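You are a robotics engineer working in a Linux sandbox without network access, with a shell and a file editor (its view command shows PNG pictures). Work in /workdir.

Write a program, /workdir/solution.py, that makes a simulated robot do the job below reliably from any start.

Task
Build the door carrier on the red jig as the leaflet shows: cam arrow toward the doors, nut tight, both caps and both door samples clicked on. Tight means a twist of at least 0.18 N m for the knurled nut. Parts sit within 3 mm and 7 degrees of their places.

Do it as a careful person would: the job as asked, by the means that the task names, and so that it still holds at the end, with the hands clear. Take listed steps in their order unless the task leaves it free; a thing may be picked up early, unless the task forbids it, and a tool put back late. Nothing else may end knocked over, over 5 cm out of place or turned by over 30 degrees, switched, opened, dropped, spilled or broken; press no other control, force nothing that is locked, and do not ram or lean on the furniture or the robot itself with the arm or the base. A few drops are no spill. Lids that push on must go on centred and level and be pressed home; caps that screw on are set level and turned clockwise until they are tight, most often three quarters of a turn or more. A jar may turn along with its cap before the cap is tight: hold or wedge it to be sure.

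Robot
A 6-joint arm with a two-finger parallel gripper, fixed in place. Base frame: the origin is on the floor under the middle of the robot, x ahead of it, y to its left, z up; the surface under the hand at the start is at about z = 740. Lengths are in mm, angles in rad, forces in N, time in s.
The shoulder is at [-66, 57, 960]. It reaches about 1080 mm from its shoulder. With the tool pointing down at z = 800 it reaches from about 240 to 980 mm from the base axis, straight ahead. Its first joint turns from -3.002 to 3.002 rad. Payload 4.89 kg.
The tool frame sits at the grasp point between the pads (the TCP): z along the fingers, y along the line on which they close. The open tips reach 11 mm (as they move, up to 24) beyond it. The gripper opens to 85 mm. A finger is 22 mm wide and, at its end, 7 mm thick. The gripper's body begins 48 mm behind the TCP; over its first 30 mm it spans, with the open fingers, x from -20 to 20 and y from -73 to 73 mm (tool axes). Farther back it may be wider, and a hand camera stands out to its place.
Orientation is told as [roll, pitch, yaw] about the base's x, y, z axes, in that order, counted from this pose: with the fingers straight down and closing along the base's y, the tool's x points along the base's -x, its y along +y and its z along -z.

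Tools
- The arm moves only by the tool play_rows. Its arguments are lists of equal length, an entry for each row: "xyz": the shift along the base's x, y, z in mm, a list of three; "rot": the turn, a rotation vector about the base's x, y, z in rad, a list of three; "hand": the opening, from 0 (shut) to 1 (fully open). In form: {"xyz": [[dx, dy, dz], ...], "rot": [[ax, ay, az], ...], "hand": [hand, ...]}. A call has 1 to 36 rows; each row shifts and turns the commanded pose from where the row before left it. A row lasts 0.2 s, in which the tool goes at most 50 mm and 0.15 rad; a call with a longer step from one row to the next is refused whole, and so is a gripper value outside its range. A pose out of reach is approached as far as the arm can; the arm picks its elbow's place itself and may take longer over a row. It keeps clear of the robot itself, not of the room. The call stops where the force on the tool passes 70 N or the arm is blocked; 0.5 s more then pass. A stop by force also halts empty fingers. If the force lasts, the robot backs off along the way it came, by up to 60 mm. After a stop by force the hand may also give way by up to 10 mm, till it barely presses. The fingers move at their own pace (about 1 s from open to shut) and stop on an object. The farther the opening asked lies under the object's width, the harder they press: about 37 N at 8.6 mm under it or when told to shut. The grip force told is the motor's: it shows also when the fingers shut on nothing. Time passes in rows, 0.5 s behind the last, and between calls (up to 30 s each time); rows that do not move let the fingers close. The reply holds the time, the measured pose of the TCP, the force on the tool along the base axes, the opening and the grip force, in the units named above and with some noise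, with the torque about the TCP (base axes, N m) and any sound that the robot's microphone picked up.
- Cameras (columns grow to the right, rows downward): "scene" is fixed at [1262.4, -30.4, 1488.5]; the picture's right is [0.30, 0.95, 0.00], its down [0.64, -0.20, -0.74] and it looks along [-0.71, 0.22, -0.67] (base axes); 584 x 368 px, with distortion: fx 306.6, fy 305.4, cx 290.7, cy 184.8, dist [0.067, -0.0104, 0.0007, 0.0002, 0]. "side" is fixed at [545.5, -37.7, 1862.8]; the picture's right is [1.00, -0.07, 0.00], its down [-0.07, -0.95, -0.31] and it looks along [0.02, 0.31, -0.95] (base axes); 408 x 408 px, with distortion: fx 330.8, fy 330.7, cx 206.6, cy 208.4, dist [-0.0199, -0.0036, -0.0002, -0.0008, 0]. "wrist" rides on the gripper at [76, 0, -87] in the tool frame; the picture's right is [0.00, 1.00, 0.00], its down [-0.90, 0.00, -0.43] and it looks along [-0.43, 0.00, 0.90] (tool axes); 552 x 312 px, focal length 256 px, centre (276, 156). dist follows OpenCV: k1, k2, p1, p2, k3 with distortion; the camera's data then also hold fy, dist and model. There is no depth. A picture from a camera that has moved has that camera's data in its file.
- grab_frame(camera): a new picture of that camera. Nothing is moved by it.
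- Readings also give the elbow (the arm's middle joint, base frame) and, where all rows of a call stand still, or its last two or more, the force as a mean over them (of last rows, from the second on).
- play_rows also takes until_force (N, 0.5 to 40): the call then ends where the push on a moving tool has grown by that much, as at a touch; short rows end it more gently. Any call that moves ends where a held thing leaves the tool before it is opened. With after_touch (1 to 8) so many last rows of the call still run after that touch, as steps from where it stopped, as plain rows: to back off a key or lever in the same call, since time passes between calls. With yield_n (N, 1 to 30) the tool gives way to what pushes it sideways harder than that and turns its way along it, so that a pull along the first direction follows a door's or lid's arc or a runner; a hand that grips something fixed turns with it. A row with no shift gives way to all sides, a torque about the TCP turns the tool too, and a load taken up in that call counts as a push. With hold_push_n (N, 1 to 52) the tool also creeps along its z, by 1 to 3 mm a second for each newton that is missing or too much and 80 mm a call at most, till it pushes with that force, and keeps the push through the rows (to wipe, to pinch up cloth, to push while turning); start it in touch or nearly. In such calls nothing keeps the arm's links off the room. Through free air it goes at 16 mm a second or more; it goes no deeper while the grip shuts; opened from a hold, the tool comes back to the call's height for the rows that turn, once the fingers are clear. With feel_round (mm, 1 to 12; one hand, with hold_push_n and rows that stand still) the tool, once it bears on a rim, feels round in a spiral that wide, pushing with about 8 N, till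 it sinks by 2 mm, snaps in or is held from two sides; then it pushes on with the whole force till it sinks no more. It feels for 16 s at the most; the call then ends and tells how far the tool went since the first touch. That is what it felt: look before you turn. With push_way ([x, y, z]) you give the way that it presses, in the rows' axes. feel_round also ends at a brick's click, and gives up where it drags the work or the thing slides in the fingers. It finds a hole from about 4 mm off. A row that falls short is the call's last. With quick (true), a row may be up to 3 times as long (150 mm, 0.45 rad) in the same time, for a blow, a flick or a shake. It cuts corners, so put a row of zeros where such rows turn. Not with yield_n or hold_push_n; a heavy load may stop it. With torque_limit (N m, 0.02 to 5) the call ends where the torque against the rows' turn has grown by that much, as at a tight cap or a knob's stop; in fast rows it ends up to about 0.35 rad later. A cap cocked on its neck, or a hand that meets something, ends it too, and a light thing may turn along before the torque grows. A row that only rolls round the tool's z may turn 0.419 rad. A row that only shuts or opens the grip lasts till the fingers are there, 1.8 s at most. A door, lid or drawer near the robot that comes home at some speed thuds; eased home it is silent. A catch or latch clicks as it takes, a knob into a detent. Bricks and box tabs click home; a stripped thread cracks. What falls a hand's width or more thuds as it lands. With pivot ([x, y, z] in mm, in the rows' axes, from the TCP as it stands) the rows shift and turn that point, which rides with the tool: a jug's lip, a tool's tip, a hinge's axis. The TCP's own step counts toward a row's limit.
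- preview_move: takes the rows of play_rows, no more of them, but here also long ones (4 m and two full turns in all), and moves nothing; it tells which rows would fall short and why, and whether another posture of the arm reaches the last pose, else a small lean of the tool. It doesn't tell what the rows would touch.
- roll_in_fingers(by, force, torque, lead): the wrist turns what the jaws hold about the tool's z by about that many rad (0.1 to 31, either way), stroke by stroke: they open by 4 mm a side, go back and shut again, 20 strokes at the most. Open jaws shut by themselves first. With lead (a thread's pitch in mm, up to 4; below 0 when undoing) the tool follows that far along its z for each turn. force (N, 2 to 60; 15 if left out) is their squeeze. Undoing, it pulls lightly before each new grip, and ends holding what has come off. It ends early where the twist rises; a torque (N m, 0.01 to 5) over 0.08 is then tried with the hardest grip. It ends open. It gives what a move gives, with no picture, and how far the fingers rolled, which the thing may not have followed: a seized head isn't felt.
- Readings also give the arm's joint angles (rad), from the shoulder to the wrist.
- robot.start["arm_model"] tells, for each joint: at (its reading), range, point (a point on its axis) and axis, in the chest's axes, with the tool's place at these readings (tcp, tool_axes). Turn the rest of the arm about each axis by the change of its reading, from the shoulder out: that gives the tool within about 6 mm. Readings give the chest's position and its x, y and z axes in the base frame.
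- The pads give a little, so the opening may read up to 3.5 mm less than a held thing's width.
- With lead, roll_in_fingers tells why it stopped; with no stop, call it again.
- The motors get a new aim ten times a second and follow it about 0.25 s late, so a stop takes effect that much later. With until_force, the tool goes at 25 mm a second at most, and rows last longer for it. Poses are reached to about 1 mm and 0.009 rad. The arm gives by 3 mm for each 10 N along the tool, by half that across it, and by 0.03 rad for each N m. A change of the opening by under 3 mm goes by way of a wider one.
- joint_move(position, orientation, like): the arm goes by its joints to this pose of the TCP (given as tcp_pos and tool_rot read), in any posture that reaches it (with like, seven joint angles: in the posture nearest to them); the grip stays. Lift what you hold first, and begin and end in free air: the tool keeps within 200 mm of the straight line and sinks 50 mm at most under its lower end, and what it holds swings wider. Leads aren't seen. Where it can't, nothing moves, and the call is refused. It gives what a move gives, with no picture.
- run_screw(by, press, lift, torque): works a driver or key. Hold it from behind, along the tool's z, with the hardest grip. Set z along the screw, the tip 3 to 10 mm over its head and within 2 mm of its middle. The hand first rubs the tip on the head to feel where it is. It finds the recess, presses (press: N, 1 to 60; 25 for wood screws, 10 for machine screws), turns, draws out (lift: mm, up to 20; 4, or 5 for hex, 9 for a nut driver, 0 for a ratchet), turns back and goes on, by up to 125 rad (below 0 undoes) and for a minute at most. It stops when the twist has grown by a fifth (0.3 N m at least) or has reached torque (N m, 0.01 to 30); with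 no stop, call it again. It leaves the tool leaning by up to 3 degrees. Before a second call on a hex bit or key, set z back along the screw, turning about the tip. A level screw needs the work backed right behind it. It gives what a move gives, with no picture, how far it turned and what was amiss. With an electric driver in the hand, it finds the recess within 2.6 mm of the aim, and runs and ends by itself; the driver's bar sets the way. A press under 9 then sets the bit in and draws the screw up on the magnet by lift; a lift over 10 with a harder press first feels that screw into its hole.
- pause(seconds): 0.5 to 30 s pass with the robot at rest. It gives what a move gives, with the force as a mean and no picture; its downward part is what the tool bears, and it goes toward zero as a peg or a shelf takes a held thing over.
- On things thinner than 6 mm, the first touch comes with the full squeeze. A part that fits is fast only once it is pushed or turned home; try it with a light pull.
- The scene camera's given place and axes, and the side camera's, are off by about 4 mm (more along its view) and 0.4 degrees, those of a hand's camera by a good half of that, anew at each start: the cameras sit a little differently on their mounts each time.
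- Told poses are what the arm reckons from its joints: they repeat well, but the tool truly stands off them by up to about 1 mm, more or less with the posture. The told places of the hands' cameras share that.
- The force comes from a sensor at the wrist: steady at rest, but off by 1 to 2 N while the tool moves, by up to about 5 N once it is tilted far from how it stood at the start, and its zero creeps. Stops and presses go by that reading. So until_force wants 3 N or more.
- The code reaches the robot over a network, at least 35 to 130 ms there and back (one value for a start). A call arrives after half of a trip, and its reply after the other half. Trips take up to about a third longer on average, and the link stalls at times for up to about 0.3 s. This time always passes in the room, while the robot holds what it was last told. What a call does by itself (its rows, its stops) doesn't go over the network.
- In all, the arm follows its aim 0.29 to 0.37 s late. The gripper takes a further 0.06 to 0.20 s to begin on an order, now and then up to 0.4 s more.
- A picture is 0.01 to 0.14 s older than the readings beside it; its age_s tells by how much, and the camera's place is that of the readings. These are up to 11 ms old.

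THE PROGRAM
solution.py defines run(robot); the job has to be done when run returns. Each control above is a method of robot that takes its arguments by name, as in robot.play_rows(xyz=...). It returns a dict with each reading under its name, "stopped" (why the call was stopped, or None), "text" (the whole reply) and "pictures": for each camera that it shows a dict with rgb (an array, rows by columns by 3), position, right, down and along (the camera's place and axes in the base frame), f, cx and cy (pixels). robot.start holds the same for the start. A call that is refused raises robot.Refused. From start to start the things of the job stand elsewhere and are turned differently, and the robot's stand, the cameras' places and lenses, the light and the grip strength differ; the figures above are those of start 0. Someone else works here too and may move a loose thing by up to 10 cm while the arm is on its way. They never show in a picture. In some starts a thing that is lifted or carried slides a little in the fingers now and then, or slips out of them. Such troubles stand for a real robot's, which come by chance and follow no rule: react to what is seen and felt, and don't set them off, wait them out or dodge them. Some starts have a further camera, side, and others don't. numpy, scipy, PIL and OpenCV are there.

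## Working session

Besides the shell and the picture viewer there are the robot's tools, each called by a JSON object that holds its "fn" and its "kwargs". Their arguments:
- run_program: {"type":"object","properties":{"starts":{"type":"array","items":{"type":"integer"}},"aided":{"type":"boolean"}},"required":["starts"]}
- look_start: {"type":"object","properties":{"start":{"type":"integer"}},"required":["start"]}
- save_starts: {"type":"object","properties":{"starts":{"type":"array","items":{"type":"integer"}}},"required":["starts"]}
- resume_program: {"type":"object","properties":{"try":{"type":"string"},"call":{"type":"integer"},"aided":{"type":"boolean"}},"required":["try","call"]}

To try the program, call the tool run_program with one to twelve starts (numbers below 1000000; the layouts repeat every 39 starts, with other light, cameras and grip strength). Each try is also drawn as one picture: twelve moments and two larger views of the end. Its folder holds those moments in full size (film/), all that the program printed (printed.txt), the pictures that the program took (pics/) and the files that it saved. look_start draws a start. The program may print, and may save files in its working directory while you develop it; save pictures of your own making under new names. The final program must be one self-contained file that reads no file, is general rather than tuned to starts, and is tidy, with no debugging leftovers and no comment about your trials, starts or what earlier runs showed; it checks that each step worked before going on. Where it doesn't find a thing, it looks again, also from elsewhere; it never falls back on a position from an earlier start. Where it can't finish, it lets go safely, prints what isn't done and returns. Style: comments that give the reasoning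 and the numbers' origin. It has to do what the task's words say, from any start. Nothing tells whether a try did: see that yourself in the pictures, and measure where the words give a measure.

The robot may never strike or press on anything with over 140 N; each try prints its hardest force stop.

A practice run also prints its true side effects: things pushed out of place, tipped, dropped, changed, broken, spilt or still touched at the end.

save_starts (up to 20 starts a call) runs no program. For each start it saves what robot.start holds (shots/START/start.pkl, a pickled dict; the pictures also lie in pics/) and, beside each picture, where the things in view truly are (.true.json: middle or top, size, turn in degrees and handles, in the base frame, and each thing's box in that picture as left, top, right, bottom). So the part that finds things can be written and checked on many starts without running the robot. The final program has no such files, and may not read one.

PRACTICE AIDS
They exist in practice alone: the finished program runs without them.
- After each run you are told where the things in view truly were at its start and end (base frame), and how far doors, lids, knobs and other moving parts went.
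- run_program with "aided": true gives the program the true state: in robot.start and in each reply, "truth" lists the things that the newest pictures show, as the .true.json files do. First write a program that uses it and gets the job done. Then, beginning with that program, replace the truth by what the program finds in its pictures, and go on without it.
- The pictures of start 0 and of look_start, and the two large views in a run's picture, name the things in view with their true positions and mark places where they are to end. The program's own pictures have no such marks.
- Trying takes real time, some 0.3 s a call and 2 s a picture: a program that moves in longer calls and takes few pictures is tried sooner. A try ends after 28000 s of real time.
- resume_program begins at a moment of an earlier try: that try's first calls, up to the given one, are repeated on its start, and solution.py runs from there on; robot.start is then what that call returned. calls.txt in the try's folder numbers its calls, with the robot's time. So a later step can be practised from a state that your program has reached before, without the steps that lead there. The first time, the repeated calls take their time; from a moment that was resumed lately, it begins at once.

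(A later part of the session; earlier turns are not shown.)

{"fn": "run_program", "kwargs": {"starts": [86,58,66,46,76,10,31,18,22,55,24,32], "aided": true}}

```text
start 86: the program ran to its end; ended at 1272 s after 473 calls; force stops 0; side effects: none; picture: runs/020_start86/film.png
truly, at the start (base frame, mm): carrier jig middle [552.0, 425.0, 809.0], turned -45.0 degrees; carrier arm middle [318.0, 516.0, 791.0], turned -136.0 degrees; damper middle [114.0, 654.0, 749.0], turned -1.0 degrees; pivot bush middle [286.0, 793.0, 744.0], turned -151.0 degrees; left door holder middle [162.0, 580.0, 765.0], turned 134.0 degrees; carrier arm middle [633.0, 183.0, 791.0], turned -136.0 degrees; damper middle [727.0, -41.0, 749.0], turned -77.0 degrees; pivot bush middle [820.0, 331.0, 744.0], turned -11.0 degrees; right door holder middle [692.0, 25.0, 765.0], turned 134.0 degrees; cam middle [190.0, 780.0, 746.0], turned -159.0 degrees; pivot cap middle [378.0, 762.0, 747.0], turned 40.0 degrees; door sample middle [320.0, 703.0, 802.0], turned -136.0 degrees; pivot cap middle [792.0, 268.0, 759.0], turned 32.0 degrees; door sample middle [819.0, 179.0, 802.0], turned 44.0 degrees; knurled nut middle [591.0, 55.0, 759.0], turned -44.0 degrees; parts board middle [715.0, 151.0, 762.0], turned -46.0 degrees
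truly, at the end (base frame, mm): carrier jig middle [552.0, 425.0, 809.0], turned -45.0 degrees; carrier arm middle [455.0, 460.0, 847.0], turned 180.0 degrees; damper middle [590.0, 519.0, 849.0], turned 135.0 degrees; left door holder middle [371.0, 440.0, 852.0], turned 0.0 degrees; carrier arm middle [587.0, 329.0, 847.0], turned -90.0 degrees; damper middle [646.0, 465.0, 849.0], turned -45.0 degrees; pivot bush middle [587.0, 239.0, 835.0], turned 18.0 degrees; right door holder middle [566.0, 245.0, 852.0], turned -90.0 degrees; cam middle [582.0, 456.0, 859.0], turned -45.0 degrees; pivot cap middle [587.0, 238.0, 874.0], turned 175.0 degrees; door sample middle [364.0, 383.0, 814.0], turned 0.0 degrees; pivot cap middle [365.0, 461.0, 874.0], turned 2.0 degrees; door sample middle [509.0, 239.0, 814.0], turned -90.0 degrees; knurled nut middle [587.0, 460.0, 872.0], turned 69.0 degrees; parts board middle [288.0, 599.0, 762.0], turned -46.0 degrees
truly, parts that move: brown mailer right front ear turns from 90 (shut) to 0 (open) degrees: -0 at the start, -0 to -0 on the way, -0 at the end; brown mailer front wall turns from 90 (shut) to 0 (open) degrees: 0 at the start, 0 to 0 on the way, 0 at the end; brown mailer left front ear turns from 90 (shut) to 0 (open) degrees: -0 at the start, -0 to -0 on the way, -0 at the end
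search for the parts: a bush is nowhere to be seen
left holder: the left holder is not where it was
left cap: the cap is not where it was
The door carrier is built.
cpu 143

start 58: the program ran to its end; ended at 1010 s after 356 calls; force stops 0; side effects: none; picture: runs/020_start58/film.png
truly, at the start (base frame, mm): carrier jig middle [623.0, 458.0, 809.0], turned -123.0 degrees; carrier arm middle [416.0, 628.0, 791.0], turned -135.0 degrees; damper middle [329.0, 864.0, 749.0], turned 79.0 degrees; pivot bush middle [438.0, 562.0, 744.0], turned -110.0 degrees; left door holder middle [259.0, 690.0, 765.0], turned 135.0 degrees; carrier arm middle [755.0, 289.0, 791.0], turned -135.0 degrees; damper middle [963.0, 157.0, 749.0], turned -36.0 degrees; pivot bush middle [865.0, 405.0, 756.0], turned -152.0 degrees; right door holder middle [817.0, 132.0, 765.0], turned 135.0 degrees; cam middle [552.0, 760.0, 758.0], turned -6.0 degrees; pivot cap middle [467.0, 898.0, 747.0], turned 172.0 degrees; door sample middle [415.0, 815.0, 802.0], turned -135.0 degrees; pivot cap middle [802.0, 401.0, 752.0], turned -136.0 degrees; door sample middle [942.0, 288.0, 802.0], turned 45.0 degrees; knurled nut middle [897.0, 459.0, 747.0], turned 147.0 degrees; parts board middle [385.0, 711.0, 762.0], turned -45.0 degrees
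truly, at the end (base frame, mm): carrier jig middle [643.0, 445.0, 809.0], turned -123.0 degrees; carrier arm middle [657.0, 548.0, 847.0], turned 102.0 degrees; damper middle [743.0, 427.0, 849.0], turned 57.0 degrees; pivot bush middle [468.0, 371.0, 835.0], turned 144.0 degrees; left door holder middle [619.0, 625.0, 852.0], turned -78.0 degrees; carrier arm middle [556.0, 390.0, 847.0], turned -168.0 degrees; damper middle [701.0, 362.0, 849.0], turned -123.0 degrees; pivot bush middle [639.0, 636.0, 835.0], turned -65.0 degrees; right door holder middle [468.0, 393.0, 852.0], turned -165.0 degrees; cam middle [679.0, 422.0, 859.0], turned -123.0 degrees; pivot cap middle [638.0, 636.0, 874.0], turned 145.0 degrees; door sample middle [447.0, 447.0, 814.0], turned -165.0 degrees; pivot cap middle [467.0, 371.0, 874.0], turned 118.0 degrees; door sample middle [562.0, 620.0, 814.0], turned -78.0 degrees; knurled nut middle [685.0, 419.0, 872.0], turned 105.0 degrees; parts board middle [385.0, 711.0, 762.0], turned -45.0 degrees
truly, parts that move: brown mailer front wall turns from 90 (shut) to 0 (open) degrees: 0 at the start, 0 to 0 on the way, 0 at the end
The door carrier is built.
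cpu 110

start 66: the program ran to its end; ended at 985 s after 425 calls; force stops 0; side effects: none; picture: runs/020_start66/film.png
truly, at the start (base frame, mm): carrier jig middle [623.0, 425.0, 809.0], turned -45.0 degrees; carrier arm middle [350.0, 520.0, 791.0], turned -135.0 degrees; damper middle [418.0, 307.0, 749.0], turned -44.0 degrees; pivot bush middle [240.0, 539.0, 756.0], turned -69.0 degrees; left door holder middle [193.0, 581.0, 765.0], turned 135.0 degrees; carrier arm middle [720.0, 183.0, 791.0], turned -135.0 degrees; damper middle [874.0, 361.0, 747.0], turned 123.0 degrees; pivot bush middle [931.0, 105.0, 751.0], turned -25.0 degrees; right door holder middle [782.0, 26.0, 765.0], turned 135.0 degrees; cam middle [581.0, 789.0, 746.0], turned 152.0 degrees; pivot cap middle [464.0, 558.0, 750.0], turned 40.0 degrees; door sample middle [349.0, 707.0, 802.0], turned -135.0 degrees; pivot cap middle [944.0, 63.0, 747.0], turned 135.0 degrees; door sample middle [907.0, 182.0, 802.0], turned 45.0 degrees; knurled nut middle [804.0, 151.0, 759.0], turned -122.0 degrees
truly, at the end (base frame, mm): carrier jig middle [623.0, 425.0, 809.0], turned -45.0 degrees; carrier arm middle [526.0, 460.0, 847.0], turned -180.0 degrees; damper middle [717.0, 464.0, 849.0], turned -46.0 degrees; pivot bush middle [240.0, 539.0, 756.0], turned -69.0 degrees; left door holder middle [193.0, 581.0, 765.0], turned 135.0 degrees; carrier arm middle [657.0, 327.0, 847.0], turned -90.0 degrees; damper middle [662.0, 519.0, 849.0], turned 135.0 degrees; pivot bush middle [931.0, 105.0, 751.0], turned -25.0 degrees; right door holder middle [782.0, 26.0, 765.0], turned 135.0 degrees; cam middle [653.0, 454.0, 859.0], turned -45.0 degrees; pivot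 cap middle [464.0, 558.0, 750.0], turned 40.0 degrees; door sample middle [349.0, 707.0, 802.0], turned -135.0 degrees; pivot cap middle [944.0, 63.0, 747.0], turned 135.0 degrees; door sample middle [907.0, 182.0, 802.0], turned 45.0 degrees; knurled nut middle [764.0, 236.0, 791.0], turned -118.0 degrees; parts board middle [803.0, 152.0, 762.0], turned -45.0 degrees
nut: the nut slipped out of the fingers
nut: no grip takes the nut to its seat
nut: no grip takes the nut to its seat
nut: no grip takes the nut to its seat
nut: a nut is nowhere to be seen
nut: a nut is nowhere to be seen
nut: no grip takes the nut to its seat
nut: a nut is nowhere to be seen
Giving up: the nut did not work out in 8 attempts. Not done: nut, right bush, left bush, right holder, left holder, right cap, left cap, right door, left door.
cpu 167

start 46: the program ran to its end; ended at 975 s after 365 calls; force stops 0; side effects: none; picture: runs/020_start46/film.png
truly, at the start (base frame, mm): carrier jig middle [728.0, 460.0, 809.0], turned -45.0 degrees; carrier arm middle [476.0, 604.0, 791.0], turned -136.0 degrees; damper middle [562.0, 293.0, 749.0], turned 171.0 degrees; pivot bush middle [507.0, 714.0, 756.0], turned 113.0 degrees; left door holder middle [321.0, 669.0, 765.0], turned 134.0 degrees; carrier arm middle [840.0, 227.0, 791.0], turned -139.0 degrees; damper middle [653.0, 189.0, 749.0], turned -44.0 degrees; pivot bush middle [822.0, 24.0, 744.0], turned 41.0 degrees; right door holder middle [892.0, 67.0, 765.0], turned 131.0 degrees; cam middle [600.0, 728.0, 758.0], turned -108.0 degrees; pivot cap middle [402.0, 639.0, 759.0], turned -173.0 degrees; door sample middle [480.0, 790.0, 802.0], turned -136.0 degrees; pivot cap middle [968.0, 95.0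, 759.0], turned -42.0 degrees; door sample middle [1027.0, 215.0, 802.0], turned 41.0 degrees; knurled nut middle [1062.0, 135.0, 747.0], turned -81.0 degrees; parts board middle [447.0, 687.0, 762.0], turned -46.0 degrees
truly, at the end (base frame, mm): carrier jig middle [729.0, 460.0, 809.0], turned -45.0 degrees; carrier arm middle [632.0, 496.0, 847.0], turned 180.0 degrees; damper middle [823.0, 499.0, 849.0], turned -45.0 degrees; pivot bush middle [542.0, 496.0, 835.0], turned 22.0 degrees; left door holder middle [549.0, 475.0, 852.0], turned 0.0 degrees; carrier arm middle [763.0, 363.0, 847.0], turned -90.0 degrees; damper middle [766.0, 557.0, 855.0], turned 135.0 degrees; pivot bush middle [763.0, 273.0, 835.0], turned 78.0 degrees; right door holder middle [742.0, 279.0, 852.0], turned -89.0 degrees; cam middle [758.0, 490.0, 859.0], turned -45.0 degrees; pivot cap middle [542.0, 496.0, 874.0], turned -128.0 degrees; door sample middle [685.0, 272.0, 814.0], turned -89.0 degrees; pivot cap middle [763.0, 273.0, 874.0], turned 77.0 degrees; door sample middle [542.0, 418.0, 814.0], turned 0.0 degrees; knurled nut middle [764.0, 495.0, 872.0], turned -120.0 degrees; parts board middle [447.0, 687.0, 762.0], turned -46.0 degrees
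nut: the nut slipped out of the fingers
nut: the fingers did not get round the nut
The door carrier is built.
cpu 99

start 76: the program ran to its end; ended at 998 s after 365 calls; force stops 0; side effects: none; picture: runs/020_start76/film.png
truly, at the start (base frame, mm): carrier jig middle [552.0, 495.0, 809.0], turned -45.0 degrees; carrier arm middle [310.0, 593.0, 791.0], turned -135.0 degrees; damper middle [209.0, 790.0, 749.0], turned -116.0 degrees; pivot bush middle [109.0, 725.0, 744.0], turned -37.0 degrees; left door holder middle [153.0, 654.0, 765.0], turned 135.0 degrees; carrier arm middle [649.0, 253.0, 791.0], turned -135.0 degrees; damper middle [423.0, 370.0, 749.0], turned 167.0 degrees; pivot bush middle [611.0, 281.0, 753.0], turned -137.0 degrees; right door holder middle [711.0, 97.0, 765.0], turned 135.0 degrees; cam middle [188.0, 579.0, 758.0], turned -158.0 degrees; pivot cap middle [324.0, 532.0, 750.0], turned -139.0 degrees; door sample middle [309.0, 780.0, 802.0], turned -135.0 degrees; pivot cap middle [517.0, 166.0, 747.0], turned -15.0 degrees; door sample middle [836.0, 253.0, 802.0], turned 45.0 degrees; knurled nut middle [836.0, 110.0, 747.0], turned 113.0 degrees
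truly, at the end (base frame, mm): carrier jig middle [552.0, 495.0, 809.0], turned -45.0 degrees; carrier arm middle [455.0, 531.0, 847.0], turned 180.0 degrees; damper middle [591.0, 589.0, 849.0], turned 135.0 degrees; pivot bush middle [587.0, 308.0, 835.0], turned 43.0 degrees; left door holder middle [370.0, 510.0, 852.0], turned -1.0 degrees; carrier arm middle [587.0, 398.0, 847.0], turned -90.0 degrees; damper middle [647.0, 534.0, 849.0], turned -46.0 degrees; right door holder middle [566.0, 314.0, 852.0], turned -89.0 degrees; cam middle [582.0, 525.0, 859.0], turned -45.0 degrees; pivot cap middle [364.0, 531.0, 874.0], turned 68.0 degrees; door sample middle [363.0, 453.0, 814.0], turned -1.0 degrees; pivot cap middle [587.0, 308.0, 874.0], turned 127.0 degrees; door sample middle [509.0, 306.0, 814.0], turned -89.0 degrees; knurled nut middle [587.0, 530.0, 872.0], turned 33.0 degrees; parts board middle [279.0, 675.0, 762.0], turned -45.0 degrees
The door carrier is built.
cpu 106

start 10: the program ran to its end; ended at 1078 s after 397 calls; force stops 0; side effects: none; picture: runs/020_start10/film.png
truly, at the start (base frame, mm): carrier jig middle [579.0, 363.0, 809.0], turned 129.0 degrees; carrier arm middle [381.0, 522.0, 791.0], turned -135.0 degrees; damper middle [357.0, 559.0, 761.0], turned 48.0 degrees; pivot bush middle [337.0, 339.0, 744.0], turned 32.0 degrees; left door holder middle [224.0, 584.0, 765.0], turned 135.0 degrees; carrier arm middle [720.0, 183.0, 791.0], turned -135.0 degrees; damper middle [639.0, 40.0, 749.0], turned -46.0 degrees; pivot bush middle [931.0, 0.0, 744.0], turned -68.0 degrees; right door holder middle [782.0, 26.0, 765.0], turned 135.0 degrees; cam middle [505.0, 636.0, 758.0], turned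 -167.0 degrees; pivot cap middle [255.0, 720.0, 747.0], turned -56.0 degrees; door sample middle [380.0, 709.0, 802.0], turned -135.0 degrees; pivot cap middle [571.0, 129.0, 747.0], turned -116.0 degrees; door sample middle [907.0, 182.0, 802.0], turned 45.0 degrees; knurled nut middle [675.0, 517.0, 747.0], turned -157.0 degrees; parts board middle [350.0, 605.0, 762.0], turned -45.0 degrees
truly, at the end (base frame, mm): carrier jig middle [579.0, 363.0, 809.0], turned 129.0 degrees; carrier arm middle [554.0, 463.0, 847.0], turned 84.0 degrees; damper middle [480.0, 335.0, 849.0], turned 129.0 degrees; pivot bush middle [563.0, 553.0, 835.0], turned 71.0 degrees; left door holder middle [755.0, 328.0, 852.0], turned 174.0 degrees; carrier arm middle [670.0, 317.0, 847.0], turned -7.0 degrees; damper middle [530.0, 272.0, 849.0], turned -51.0 degrees; pivot bush middle [760.0, 307.0, 835.0], turned 126.0 degrees; right door holder middle [583.0, 544.0, 852.0], turned 83.0 degrees; cam middle [545.0, 336.0, 859.0], turned 128.0 degrees; pivot cap middle [760.0, 307.0, 874.0], turned 163.0 degrees; door sample middle [641.0, 544.0, 814.0], turned 83.0 degrees; pivot cap middle [563.0, 553.0, 874.0], turned -153.0 degrees; door sample middle [768.0, 384.0, 814.0], turned 174.0 degrees; knurled nut middle [540.0, 332.0, 872.0], turned 176.0 degrees; leaflet middle [851.0, 574.0, 873.0], turned -54.0 degrees
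truly, parts that move: brown mailer front wall turns from 90 (shut) to 0 (open) degrees: 0 at the start, 0 to 0 on the way, 0 at the end; brown mailer left front ear turns from 90 (shut) to 0 (open) degrees: -0 at the start, -0 to -0 on the way, -0 at the end
left arm: the arm slipped out of the fingers
left bush: the bush slipped out of the fingers
right holder: the right holder slipped out of the fingers
The door carrier is built.
cpu 137

start 31: the program ran to its end; ended at 908 s after 345 calls; force stops 0; side effects: none; picture: runs/020_start31/film.png
truly, at the start (base frame, mm): carrier jig middle [552.0, 566.0, 809.0], turned -45.0 degrees; carrier arm middle [289.0, 663.0, 791.0], turned -130.0 degrees; damper middle [346.0, 635.0, 749.0], turned 45.0 degrees; pivot bush middle [294.0, 498.0, 744.0], turned 105.0 degrees; left door holder middle [127.0, 710.0, 765.0], turned 140.0 degrees; carrier arm middle [652.0, 320.0, 791.0], turned -136.0 degrees; damper middle [529.0, 210.0, 747.0], turned -95.0 degrees; pivot bush middle [768.0, 487.0, 752.0], turned -1.0 degrees; right door holder middle [711.0, 162.0, 765.0], turned 134.0 degrees; cam middle [453.0, 904.0, 746.0], turned 146.0 degrees; pivot cap middle [219.0, 726.0, 759.0], turned 76.0 degrees; door sample middle [271.0, 849.0, 802.0], turned -130.0 degrees; pivot cap middle [517.0, 276.0, 747.0], turned 172.0 degrees; door sample middle [839.0, 315.0, 802.0], turned 44.0 degrees; knurled nut middle [878.0, 215.0, 747.0], turned -133.0 degrees; parts board middle [734.0, 287.0, 762.0], turned -46.0 degrees
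truly, at the end (base frame, mm): carrier jig middle [552.0, 566.0, 809.0], turned -45.0 degrees; carrier arm middle [455.0, 602.0, 847.0], turned 180.0 degrees; damper middle [590.0, 661.0, 849.0], turned 136.0 degrees; pivot bush middle [587.0, 379.0, 835.0], turned 120.0 degrees; left door holder middle [372.0, 581.0, 852.0], turned 1.0 degrees; carrier arm middle [587.0, 469.0, 847.0], turned -90.0 degrees; damper middle [646.0, 606.0, 849.0], turned -45.0 degrees; right door holder middle [566.0, 386.0, 852.0], turned -90.0 degrees; cam middle [582.0, 596.0, 859.0], turned -45.0 degrees; pivot cap middle [365.0, 602.0, 874.0], turned 122.0 degrees; door sample middle [366.0, 524.0, 814.0], turned 1.0 degrees; pivot cap middle [587.0, 379.0, 874.0], turned -106.0 degrees; door sample middle [509.0, 379.0, 814.0], turned -90.0 degrees; knurled nut middle [587.0, 601.0, 872.0], turned 150.0 degrees; parts board middle [251.0, 742.0, 762.0], turned -40.0 degrees
truly, parts that move: brown mailer left front ear turns from 90 (shut) to 0 (open) degrees: -0 at the start, -0 to -0 on the way, -0 at the end; brown mailer front wall turns from 90 (shut) to 0 (open) degrees: 0 at the start, 0 to 0 on the way, 0 at the end
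The door carrier is built.
cpu 95

start 18: the program ran to its end; ended at 981 s after 363 calls; force stops 0; side effects: none; picture: runs/020_start18/film.png
truly, at the start (base frame, mm): carrier jig middle [658.0, 531.0, 809.0], turned -45.0 degrees; carrier arm middle [416.0, 628.0, 791.0], turned -135.0 degrees; damper middle [374.0, 912.0, 749.0], turned 160.0 degrees; pivot bush middle [421.0, 481.0, 744.0], turned 10.0 degrees; left door holder middle [259.0, 690.0, 765.0], turned 135.0 degrees; carrier arm middle [755.0, 289.0, 791.0], turned -135.0 degrees; damper middle [952.0, 134.0, 749.0], turned -32.0 degrees; pivot bush middle [1005.0, 409.0, 744.0], turned -77.0 degrees; right door holder middle [817.0, 132.0, 765.0], turned 135.0 degrees; cam middle [250.0, 820.0, 746.0], turned -168.0 degrees; pivot cap middle [200.0, 630.0, 747.0], turned -52.0 degrees; door sample middle [415.0, 815.0, 802.0], turned -135.0 degrees; pivot cap middle [615.0, 231.0, 747.0], turned 166.0 degrees; door sample middle [942.0, 288.0, 802.0], turned 45.0 degrees; knurled nut middle [1029.0, 337.0, 747.0], turned -150.0 degrees; parts board middle [385.0, 711.0, 762.0], turned -45.0 degrees
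truly, at the end (base frame, mm): carrier jig middle [658.0, 531.0, 809.0], turned -45.0 degrees; carrier arm middle [561.0, 566.0, 847.0], turned 180.0 degrees; damper middle [697.0, 626.0, 849.0], turned 136.0 degrees; pivot bush middle [694.0, 344.0, 835.0], turned 41.0 degrees; left door holder middle [477.0, 546.0, 852.0], turned 1.0 degrees; carrier arm middle [694.0, 434.0, 847.0], turned -90.0 degrees; damper middle [752.0, 569.0, 849.0], turned -45.0 degrees; pivot bush middle [470.0, 567.0, 835.0], turned -106.0 degrees; right door holder middle [673.0, 351.0, 852.0], turned -92.0 degrees; cam middle [688.0, 561.0, 859.0], turned -45.0 degrees; pivot cap middle [470.0, 567.0, 874.0], turned -36.0 degrees; door sample middle [616.0, 346.0, 814.0], turned -92.0 degrees; pivot cap middle [694.0, 343.0, 874.0], turned -111.0 degrees; door sample middle [472.0, 489.0, 814.0], turned 1.0 degrees; knurled nut middle [693.0, 566.0, 872.0], turned -173.0 degrees; parts board middle [385.0, 711.0, 762.0], turned -45.0 degrees
The door carrier is built.
cpu 104

start 22: the program ran to its end; ended at 905 s after 339 calls; force stops 0; side effects: none; picture: runs/020_start22/film.png
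truly, at the start (base frame, mm): carrier jig middle [693.0, 495.0, 809.0], turned -45.0 degrees; carrier arm middle [455.0, 590.0, 791.0], turned -137.0 degrees; damper middle [486.0, 463.0, 749.0], turned -72.0 degrees; pivot bush middle [579.0, 387.0, 744.0], turned -121.0 degrees; left door holder middle [301.0, 658.0, 765.0], turned 133.0 degrees; carrier arm middle [803.0, 250.0, 791.0], turned -142.0 degrees; damper middle [631.0, 253.0, 749.0], turned -17.0 degrees; pivot bush middle [807.0, 130.0, 756.0], turned 115.0 degrees; right door holder middle [844.0, 87.0, 765.0], turned 128.0 degrees; cam middle [287.0, 816.0, 746.0], turned -155.0 degrees; pivot cap middle [399.0, 699.0, 759.0], turned 125.0 degrees; door sample middle [462.0, 777.0, 802.0], turned -137.0 degrees; pivot cap middle [1034.0, 162.0, 747.0], turned 102.0 degrees; door sample middle [988.0, 226.0, 802.0], turned 38.0 degrees; knurled nut middle [924.0, 377.0, 759.0], turned -35.0 degrees
truly, at the end (base frame, mm): carrier jig middle [693.0, 495.0, 809.0], turned -45.0 degrees; carrier arm middle [596.0, 531.0, 847.0], turned 180.0 degrees; damper middle [732.0, 590.0, 849.0], turned 134.0 degrees; left door holder middle [513.0, 510.0, 852.0], turned 0.0 degrees; carrier arm middle [728.0, 399.0, 847.0], turned -90.0 degrees; damper middle [788.0, 534.0, 849.0], turned -45.0 degrees; pivot bush middle [506.0, 531.0, 835.0], turned 16.0 degrees; right door holder middle [706.0, 315.0, 852.0], turned -89.0 degrees; cam middle [724.0, 525.0, 859.0], turned -45.0 degrees; pivot cap middle [727.0, 309.0, 874.0], turned 104.0 degrees; door sample middle [649.0, 307.0, 814.0], turned -89.0 degrees; pivot cap middle [506.0, 531.0, 874.0], turned -3.0 degrees; door sample middle [505.0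, 453.0, 814.0], turned 0.0 degrees; knurled nut middle [728.0, 530.0, 872.0], turned -82.0 degrees; parts board middle [428.0, 674.0, 762.0], turned -47.0 degrees
The door carrier is built.
cpu 92

start 55: the program ran to its end; ended at 1233 s after 460 calls; force stops 0; side effects: none; picture: runs/020_start55/film.png
truly, at the start (base frame, mm): carrier jig middle [838.0, 4.0, 809.0], turned 93.0 degrees; carrier arm middle [719.0, 240.0, 791.0], turned 178.0 degrees; damper middle [592.0, 113.0, 749.0], turned -19.0 degrees; pivot bush middle [801.0, 508.0, 744.0], turned -104.0 degrees; left door holder middle [657.0, 397.0, 765.0], turned 88.0 degrees; carrier arm middle [746.0, -230.0, 791.0], turned 179.0 degrees; damper middle [623.0, -163.0, 749.0], turned 49.0 degrees; pivot bush middle [792.0, -478.0, 744.0], turned 132.0 degrees; right door holder middle [676.0, -383.0, 765.0], turned 89.0 degrees; cam middle [1021.0, 396.0, 746.0], turned -131.0 degrees; pivot cap middle [718.0, 471.0, 747.0], turned 0.0 degrees; door sample middle [855.0, 368.0, 802.0], turned 178.0 degrees; pivot cap middle [649.0, -316.0, 759.0], turned 106.0 degrees; door sample middle [876.0, -364.0, 802.0], turned -1.0 degrees; knurled nut middle [776.0, -284.0, 759.0], turned -157.0 degrees; parts board middle [782.0, -310.0, 762.0], turned -91.0 degrees
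truly, at the end (base frame, mm): carrier jig middle [768.0, 0.0, 809.0], turned 93.0 degrees; carrier arm middle [808.0, 95.0, 847.0], turned 48.0 degrees; damper middle [673.0, 34.0, 849.0], turned 93.0 degrees; pivot bush middle [868.0, 162.0, 835.0], turned -68.0 degrees; left door holder middle [892.0, -132.0, 852.0], turned 137.0 degrees; carrier arm middle [816.0, -91.0, 847.0], turned -42.0 degrees; damper middle [677.0, -44.0, 849.0], turned -87.0 degrees; pivot bush middle [883.0, -152.0, 835.0], turned 43.0 degrees; right door holder middle [880.0, 144.0, 852.0], turned 49.0 degrees; cam middle [726.0, -3.0, 859.0], turned 94.0 degrees; pivot cap middle [868.0, 162.0, 874.0], turned -42.0 degrees; door sample middle [936.0, -94.0, 814.0], turned 137.0 degrees; pivot cap middle [883.0, -152.0, 874.0], turned 130.0 degrees; door sample middle [927.0, 111.0, 814.0], turned 49.0 degrees; knurled nut middle [719.0, -3.0, 872.0], turned -126.0 degrees; leaflet middle [1118.0, 48.0, 873.0], turned -90.0 degrees
left cap: no grip takes the cap to its seat
The door carrier is built.
cpu 148

start 24: the program ran to its end; ended at 1044 s after 401 calls; force stops 0; side effects: none; picture: runs/020_start24/film.png
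truly, at the start (base frame, mm): carrier jig middle [693.0, 495.0, 809.0], turned -45.0 degrees; carrier arm middle [451.0, 593.0, 791.0], turned -135.0 degrees; damper middle [305.0, 773.0, 749.0], turned 39.0 degrees; pivot bush middle [502.0, 586.0, 752.0], turned 11.0 degrees; left door holder middle [295.0, 654.0, 765.0], turned 135.0 degrees; carrier arm middle [808.0, 262.0, 791.0], turned -141.0 degrees; damper middle [611.0, 302.0, 749.0], turned 50.0 degrees; pivot bush middle [645.0, 256.0, 744.0], turned 20.0 degrees; right door holder middle [852.0, 100.0, 765.0], turned 129.0 degrees; cam middle [469.0, 404.0, 746.0], turned -107.0 degrees; pivot cap middle [199.0, 672.0, 747.0], turned 81.0 degrees; door sample middle [451.0, 780.0, 802.0], turned -135.0 degrees; pivot cap middle [778.0, 45.0, 747.0], turned 47.0 degrees; door sample middle [993.0, 241.0, 802.0], turned 39.0 degrees; knurled nut middle [819.0, 147.0, 759.0], turned -80.0 degrees; parts board middle [421.0, 675.0, 762.0], turned -45.0 degrees
truly, at the end (base frame, mm): carrier jig middle [700.0, 466.0, 809.0], turned -46.0 degrees; carrier arm middle [603.0, 502.0, 847.0], turned 179.0 degrees; damper middle [739.0, 560.0, 849.0], turned 135.0 degrees; left door holder middle [519.0, 482.0, 852.0], turned -1.0 degrees; carrier arm middle [734.0, 369.0, 847.0], turned -90.0 degrees; damper middle [794.0, 504.0, 849.0], turned -45.0 degrees; pivot bush middle [734.0, 278.0, 835.0], turned 50.0 degrees; right door holder middle [713.0, 285.0, 852.0], turned -92.0 degrees; cam middle [730.0, 496.0, 859.0], turned -45.0 degrees; pivot cap middle [513.0, 503.0, 874.0], turned -95.0 degrees; door sample middle [512.0, 425.0, 814.0], turned -1.0 degrees; pivot cap middle [734.0, 278.0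, 874.0], turned 177.0 degrees; door sample middle [656.0, 281.0, 814.0], turned -92.0 degrees; knurled nut middle [735.0, 500.0, 872.0], turned -74.0 degrees; parts board middle [421.0, 675.0, 762.0], turned -45.0 degrees
left damper: the damper slipped out of the fingers
left cap: the cap does not sit in the fingers as it did
left cap: the cap does not sit in the fingers as it did
The door carrier is built.
cpu 109

start 32: the program ran to its end; ended at 1064 s after 404 calls; force stops 0; side effects: none; picture: runs/020_start32/film.png
truly, at the start (base frame, mm): carrier jig middle [658.0, 389.0, 809.0], turned -45.0 degrees; carrier arm middle [417.0, 532.0, 791.0], turned -137.0 degrees; damper middle [182.0, 496.0, 749.0], turned 159.0 degrees; pivot bush middle [341.0, 655.0, 756.0], turned 68.0 degrees; left door holder middle [263.0, 601.0, 765.0], turned 133.0 degrees; carrier arm middle [755.0, 147.0, 791.0], turned -135.0 degrees; damper middle [785.0, 57.0, 761.0], turned -42.0 degrees; pivot bush middle [594.0, 147.0, 744.0], turned -3.0 degrees; right door holder middle [817.0, -10.0, 765.0], turned 135.0 degrees; cam middle [556.0, 695.0, 754.0], turned 80.0 degrees; pivot cap middle [360.0, 326.0, 747.0], turned 147.0 degrees; door sample middle [425.0, 719.0, 802.0], turned -137.0 degrees; pivot cap middle [678.0, -4.0, 747.0], turned 81.0 degrees; door sample middle [942.0, 147.0, 802.0], turned 45.0 degrees; knurled nut middle [950.0, 11.0, 747.0], turned -42.0 degrees; parts board middle [838.0, 117.0, 762.0], turned -45.0 degrees
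truly, at the end (base frame, mm): carrier jig middle [658.0, 389.0, 809.0], turned -45.0 degrees; carrier arm middle [561.0, 425.0, 847.0], turned 180.0 degrees; damper middle [696.0, 484.0, 849.0], turned 136.0 degrees; pivot bush middle [470.0, 426.0, 835.0], turned -8.0 degrees; left door holder middle [477.0, 404.0, 852.0], turned 0.0 degrees; carrier arm middle [694.0, 293.0, 847.0], turned -90.0 degrees; damper middle [753.0, 428.0, 849.0], turned -44.0 degrees; pivot bush middle [694.0, 203.0, 835.0], turned 43.0 degrees; right door holder middle [673.0, 209.0, 852.0], turned -91.0 degrees; cam middle [688.0, 420.0, 859.0], turned -46.0 degrees; pivot cap middle [694.0, 203.0, 874.0], turned -123.0 degrees; door sample middle [470.0, 347.0, 814.0], turned 0.0 degrees; pivot cap middle [470.0, 425.0, 874.0], turned -79.0 degrees; door sample middle [616.0, 204.0, 814.0], turned -91.0 degrees; knurled nut middle [693.0, 424.0, 872.0], turned 0.0 degrees; parts board middle [390.0, 616.0, 762.0], turned -47.0 degrees
left cap: the cap is not where it was
left cap: the cap is not where it was
The door carrier is built.
cpu 121
```

```bash
cd /workdir; wc -l src/*.py; ls runs | tail -20; cat dev/mk.sh
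```

```text
   233 src/a_geometry.py
   193 src/b_shapes.py
   270 src/c_vision.py
   419 src/d_motion.py
   256 src/e_find.py
   179 src/f_scout.py
   346 src/g_grasp.py
    45 src/h_steps.py
   343 src/i_job.py
  2284 total
019_start27
019_start3
019_start34
019_start37
019_start45
019_start47
019_start5
019_start7
020_start10
020_start18
020_start22
020_start24
020_start31
020_start32
020_start46
020_start55
020_start58
020_start66
020_start76
020_start86
#!/bin/bash
# mk.sh [final | RESUME path | -] [inject module]
cd /workdir; cat src/*.py > solution.py
if [ "$1" != final ]; then
  echo "
import sys; sys.path.insert(0,'/workdir/dev'); import hooks
RESUME=$([ -n "$1" -a "$1" != - ] && echo "'$1'" || echo None)
hooks.install(globals(), $([ -n "$2" ] && echo "__import__('$2').inject" || echo None))" >> solution.py
fi
```

```bash
cd /workdir; cat src/i_job.py
```

```text
# ======================================================================================
# Doing the job
# ======================================================================================

class Job:
    ATTEMPTS = 8  # for each step

    def __init__(self, robot):
        self.world = World(Kinematics(robot.start))
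        self.hand = Hand(robot, self.world)
        self.scout, self.planner = Scout(self.hand), Planner(self.hand)
        self.steps = []
        self.grasp = None  # how the held part was meant to be gripped

    @property
    def to_do(self):
        return [step for step in self.steps if not step.part]

    # ---- taking a part up and laying it down

    def pick(self, plan):
        world, hand, thing, grasp, visit = self.world, self.hand, plan.thing, plan.grasp, plan.pick
        thing.T, thing.doubtful = visit.T @ inv(grasp.G), True
        hand.come_down(visit.outside, visit.opening)
        sigma = [2, 2, 0.3, 0, 0, 0.04] if thing.level else [1.5, 1.5, 0.6, 0.02, 0.02, 0.03]
        view = hand.picture()
        seen = refit(world, thing, [view], sigma, pivot=grasp.G[:3, 3])
        if seen.score < 0.35:
            raise Trouble(f"the {thing.kind} is not where it was")
        thing.T, goal = seen.T, seen.T @ grasp.G
        back = visit.outside[:3, 3] - visit.T[:3, 3]
        hand.settle(shifted(goal, back))
        blocked = hand.touch((goal - hand.T)[:3, 3], 7) and np.linalg.norm((goal - hand.T)[:3, 3]) > 2.5
        if not blocked:
            hand.set_opening(grasp.width - 12)  # past the 8.6 mm that give the full squeeze
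        if blocked or not -4.5 < hand.opening - grasp.width < 2:
            thing.shunned.append(goal)
            self.let_go(visit)
            raise Trouble(f"the fingers did not get round the {thing.kind}")
        # Shutting centres the part between the pads. A leaning one may also tip as they touch it.
        closing = hand.T[:3, 1]
        thing.T = shifted(thing.T, closing * (closing @ (hand.T - goal)[:3, 3]))
        sigma = [1, 0.3, 0.3, 0.003, 0.01, 0.02] if thing.level else [1.5, 0.3, 1, 0.01, 0.06, 0.02]
        thing.T = refit(world, thing, [hand.picture()], sigma, axes=hand.T[:3, :3], pivot=grasp.G[:3, 3]).T
        hand.held, hand.grip, hand.width, self.grasp = thing, inv(hand.T) @ thing.T, hand.opening, grasp
        boxes = hand_boxes(hand.opening)
        upward = all(world.clearance(shifted(hand.T, up * Z), boxes, [thing], 1) > 0.5 for up in (15, 35, 60, 90))
        if hand.touch(Z * (25 if upward else 4), 14):
            self.let_go(visit)
            raise Trouble(f"the {thing.kind} does not come free")
        if not upward:
            hand.line(shifted(hand.aim, back), 10)

    def let_go(self, visit):
        """Open as far as there is room, and back out along the fingers."""
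        hand = self.hand
        hand.held = None
        hand.set_opening(visit.opening)
        hand.line(shifted(hand.aim, visit.outside[:3, 3] - visit.T[:3, 3]), 12)

    def lay_down(self, visit=None):
        """Lay the held part on a free spot of the table."""
        hand, planner, thing, G = self.hand, self.planner, self.hand.held, self.grasp.G
        visit = visit or planner.table_visit(thing, G, self.grasp.width, planner.tipping(thing.kind, G)[1] or 0,
                                             planner.free_spots(thing))
        if visit is None:
            raise Trouble(f"there is no room to lay the {thing.kind} down")
        hand.come_down(shifted(visit.T, 15 * Z))
        hand.touch(-17 * Z, 5)
        self.let_go(visit)
        thing.shunned = []

    def put_aside(self, things):
        """Lay one of these parts on a free spot, or else a neighbour that keeps the hand from one.

        Returns whether it could.
        """
        planner = self.planner
        for thing in itertools.chain(things, (other for t in things for other in planner.blockers(t))):
            plan = planner.by_way_of_table(thing)
            if plan:
                self.pick(plan)
                self.lay_down(plan.place)
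                self.scout.views, self.scout.refuted = [], []
                self.scout.find_parts(thing.middle)
                return True
        return False

    def fetch(self, step):
        """Pick up a part for the step, held so that it can go to its seat."""
        for _ in range(5):
            things = self.world.loose(step.kind)
            plans = [plan for plan in (self.planner.direct(thing, step) for thing in things) if plan]
            if plans:
                return self.pick(min(plans, key=lambda p: p.cost + np.linalg.norm((p.place.T - p.pick.T)[:3, 3]) / 200))
            if not self.put_aside(things):
                break
        for thing in self.world.loose(step.kind):
            thing.doubtful = True
        raise Trouble(f"no grip takes the {step.kind} to its seat")

    # ---- room for the work

    def make_room(self):
        """Slide the jig if the next part would not fit in where it stands, and move what would be walled in."""
        world, hand, jig, steps = self.world, self.hand, self.scout.jig, self.to_do
        shift, start = self.planner.push(steps) or (None, None)
        T = jig.T if shift is None else shifted(jig.T, shift)
        world.reserved = [Thing("jig", T), *[Thing(step.kind, T @ step.on_jig) for step in steps],
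                          *[Thing("door", T @ step.on_jig @ pose(-40 * Y)) for step in steps if step.kind == "door"]]
        for _ in range(4) if shift is not None or steps[0].kind == "arm" else ():
            if not self.put_aside([t for t in world.loose() if self.planner.walled_in(t, steps, T)]):
                break
        if shift is None:
            return
        hand.come_down(shifted(start, 50 * Z), PUSH_OPENING)
        if refit(world, jig, [hand.picture()], [1.5, 1.5, 0.3, 0, 0, 0.005]).score < 0.4 or hand.touch(-50 * Z, 7):
            raise Trouble("the jig is not where it was")
        stuck = hand.touch(shift + unit(shift) * (PUSH_GAP + 2), 40)  # it slides at 15 to 25 N; the arm gives by 2 mm
        world.move(jig, shifted(jig.T, (hand.T - start)[:3, 3] * (1, 1, 0) - unit(shift) * PUSH_GAP))
        hand.line(shifted(hand.aim, -unit(shift) * PUSH_GAP), 5)
        self.scout.views = []
        self.scout.refind(jig)
        if stuck:
            raise Trouble("the jig does not slide")

    # ---- putting a part on

    def check_grip(self, view):
        """Take over the held part's pose from the picture if it has slid in the fingers.

        A slide lets it sink and turn about the line of closing, never rise or move sideways.
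        Its bevels shift its edges by up to 2 px as the light changes, so less than 3 px is no slide.
        """
        hand, thing = self.hand, self.hand.held
        how = dict(axes=hand.T[:3, :3], pivot=self.grasp.point)
        best = still = refit(self.world, thing, [view], [0.3, 0.3, 0.3, 0.003, 0.003, 0.003], **how)
        edges = Edges(view, thing.shape, still.T, (), 1)
        for scale in (1, 3) if edges.count else ():
            slid = refit(self.world, thing, [view], scale * np.array([1.2, 0.15, 2, 0.004, 0.06, 0.004]), **how)
            moved = view.project(apply(slid.T, thing.shape.points[edges.index])) - edges.pixels
            centre, gripped = (apply(slid.T, p) - apply(thing.T, p) for p in (thing.shape.centre, self.grasp.point))
            if (np.percentile(np.abs((moved * edges.normal).sum(1)), 95) > 3 and slid.score > 1.12 * best.score
                    and (centre[2] < -0.5 and np.hypot(*gripped[:2]) < 2 - centre[2] / 2 or slid.score > 1.8 * still.score)):
                best = slid
        if best.score < 0.25:
            raise Trouble(f"the {thing.kind} does not sit in the fingers as it did")
        if best is not still:
            thing.T, hand.grip = best.T, inv(hand.T) @ best.T

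    def check_seat(self, step, view, least):
        """Measure the seat in the picture that shows the held part too, so that errors of the arm and
        the camera cancel. Returns whether the seat was there."""
        world, jig, base = self.world, self.scout.jig, step.base.part
        still, nudged_on = (refit(world, jig, [view], sigma, pivot=step.on_jig[:3, 3])
                            for sigma in ([1.2, 1.2, 0.3, 0, 0, 0.002], [3, 3, 0.3, 0, 0, 0.02]))
        seen = nudged_on if nudged_on.count > 150 and nudged_on.score > 1.1 * still.score else still
        if seen.count > 60:
            if seen.score < least:
                return False
            world.move(jig, seen.T)
        if base is not jig:  # an arm has 0.4 mm of play on its pins; a holder swivels by 3 degrees
            seen = refit(world, base, [view], [0.7, 0.7, 0.3, 0, 0, 0.03 if step.kind == "door" else 0.004],
                         pivot=step.place[:3, 3] * (step.kind != "door"))
            base.T = seen.T
        return seen.score > least - 0.1

    def line_up(self, step):
        """Bring the held part before its seat and measure both. Returns the Visit."""
        hand, least = self.hand, 0.45
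        for _ in range(4):
            visit = self.planner.seat_visit(hand.held, step, self.grasp.G, self.grasp.width)
            if visit is None:
                break
            visit.spin = inv(step.seat()) @ visit.seat
            # From 22 mm above, the camera sees the seat past the part. A door comes down before its holder.
            hand.come_down(self.aim_for(step, visit, step.entry + 6, 45 if step.kind == "door" else 16))
            view = hand.picture()
            before = hand.grip
            self.check_grip(view)
            if not self.check_seat(step, view, least):
                hand.rise(220)
                if not self.scout.refresh(self.scout.jig.middle):
                    least = 0.3
                elif self.planner.push([step]):
                    raise Trouble("the jig has been moved to where there is no room")
            elif np.linalg.norm(rotvec(hand.grip @ inv(before))) < rad(4):
                return visit
        raise Trouble(f"the {step.kind} could not be lined up with its seat")

    def aim_for(self, step, visit, back=0.0, up=0.0):
        """The tool's pose with the held part so far before its seat."""
        return shifted(step.seat() @ visit.spin @ inv(self.hand.grip), up * Z - back * step.way())

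    def short(self, step, visit):
        return (self.aim_for(step, visit) - self.hand.T)[:3, 3] @ step.way()

    def holds(self, way):
        """A light pull, 3 mm and so some 6 N: whether the part is fast."""
        hand, before = self.hand, self.hand.force
        hand.line(shifted(hand.aim, -3 * way), 1)
        pull = (hand.force - before) @ way
        hand.line(shifted(hand.aim, 3 * way), 1)
        return pull > 3.5

    def insert(self, step, visit):
        """Slide the lined-up part home, feeling round where it catches. Returns whether it got there.

        Caps and doors click at 3 N, and the jig slides at 12 N or more, hence the light pushes.
        """
        hand, way, clicks = self.hand, step.way(), step.kind in ("cap", "door")
        rest = 8.5 if step.kind == "nut" else 0.0  # where the nut meets its thread
        start = self.aim_for(step, visit, step.entry + 4)
        if hand.line(start, 5, until_force=7):
            return False
        hand.settle(start)
        hand.heard = ""
        hand.touch(way * (step.entry + 7), 7)
        for reach in (3, 5):
            if self.short(step, visit) > rest + (2 if clicks else 4) and "snap" not in hand.heard:
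                hand.play([hand.aim] * 2, hold_push_n=8 if step.kind == "door" else 10, feel_round=reach, push_way=way.tolist())
        if clicks and "snap" not in hand.heard and self.short(step, visit) < 5:
            hand.touch(way * 4, 11)
            return "snap" in hand.heard or self.holds(way)
        return self.short(step, visit) < rest + 4 or clicks and "snap" in hand.heard

    def tighten(self, step, visit):
        """Run the nut down its 1.5 mm thread until the twist is 0.25 N m, well over the 0.18 asked."""
        hand, nut = self.hand, self.hand.held
        if lean_of(hand.T) > rad(3) or np.hypot(*hand.grip[:2, 3]) > 1.5:  # the wrist must roll about the stud
            height = self.short(step, visit)
            self.let_go(visit)
            G = Grasp("nut", DOWN, self.grasp.width, 7.5 * Z, 5).G
            visit = self.planner.seat_visit(nut, step, G, self.grasp.width)
            if visit is None:
                raise Trouble("the hand cannot get over the stud")
            visit.spin, hand.grip = inv(step.seat()) @ visit.seat, inv(G)
            hand.come_down(self.aim_for(step, visit, height + 30), visit.opening)
            if not self.check_seat(step, hand.picture(), 0.35):
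                raise Trouble("the jig is not where it was")
            hand.settle(self.aim_for(step, visit, height + 30))
            hand.touch(-30 * Z, 7)
        hand.held, tight = None, False
        for _ in range(5):  # a call makes 2.5 of the 6 turns
            if not tight:
                stopped = hand.call("roll_in_fingers", by=31, force=15, torque=0.25, lead=1.5)["stopped"]
                tight = "rose to the torque" in (stopped or "")
        self.let_go(visit)
        if not tight:
            raise Trouble("the nut did not run down tight")

    def seated(self, step, thing, views):
        """Whether the views show the part in its seat, well within the 3 mm and 7 degrees allowed."""
        seat = thing.T = step.seat()
        seen = refit(self.world, thing, views, [1, 1, 0.5, 0.005, 0.005, 0.02], pivot=(0, 0, 0))
        good = seen.score > 0.3 and alike(thing.kind, seen.T, seat, 2.8, rad(5))
        if good:
            thing.T = pose((*seen.T[:2, 3], seat[2, 3]), Z * yaw_of(seen.T))
        return good

    def put_on(self, step):
        hand = self.hand
        self.make_room()
        self.fetch(step)
        thing = hand.held
        for _ in range(3):
            visit = self.line_up(step)
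            if self.insert(step, visit):
                break
            if hand.line(self.aim_for(step, visit, step.entry + 8), 3, until_force=12):
                self.let_go(visit)
                raise Trouble(f"the {step.kind} is stuck short of its seat")
        else:
            raise Trouble(f"the {step.kind} does not go in")
        if step.kind == "nut":
            self.tighten(step, visit)
        else:
            self.let_go(visit)
        views = [hand.picture()]
        for _ in range(3):
            if self.seated(step, thing, views[-1:]):
                step.part, thing.built, thing.doubtful = thing, True, False
                return
            views += [view for view in [hand.look_at(thing.middle, 170, rad(30), None, thing, views)] if view]
            self.check_seat(step, views[-1], 0.3)
        raise Trouble(f"the {step.kind} is not seen in its seat")

    # ---- the whole

    def take_stock(self):
        """After a trouble: get clear, free the hand, and find what has moved or fallen."""
        hand, place = self.hand, self.hand.T[:3, 3]
        hand.rise(200)
        self.scout.refresh(place)
        if hand.held:
            self.lay_down()
        self.scout.find_parts(place)

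    def attempt(self, name, work):
        """Do a piece of work, taking stock and starting it anew after each trouble."""
        for attempt in range(self.ATTEMPTS):
            try:
                if attempt:
                    self.take_stock()
                return work()
            except Trouble as trouble:
                print(f"{name}: {trouble}")
        raise Trouble(f"the {name} did not work out in {self.ATTEMPTS} attempts")

    def build(self):
        for step in self.to_do:
            self.attempt(step.name, lambda: self.put_on(step))
            print(f"{step.name}: on")

    def run(self):
        self.scout.survey()
        self.steps = leaflet_steps(self.scout.jig)
        self.attempt("search for the parts", lambda: self.scout.find_parts(self.scout.jig.middle))
        self.build()

    def stand_clear(self):
        hand = self.hand
        if hand.held:
            try:
                self.lay_down()
            except Trouble:
                hand.touch(Z * (self.world.table - hand.aim[2, 3]), 5)
                hand.held = None
                hand.set_opening(hand.opening + 10)
        hand.rise(330)


def run(robot):
    job = Job(robot)
    try:
        job.run()
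    except Trouble as trouble:
        print(f"Giving up: {trouble}. Not done: {', '.join(step.name for step in job.to_do) or 'everything'}.")
    else:
        print("The door carrier is built.")
    job.stand_clear()
```

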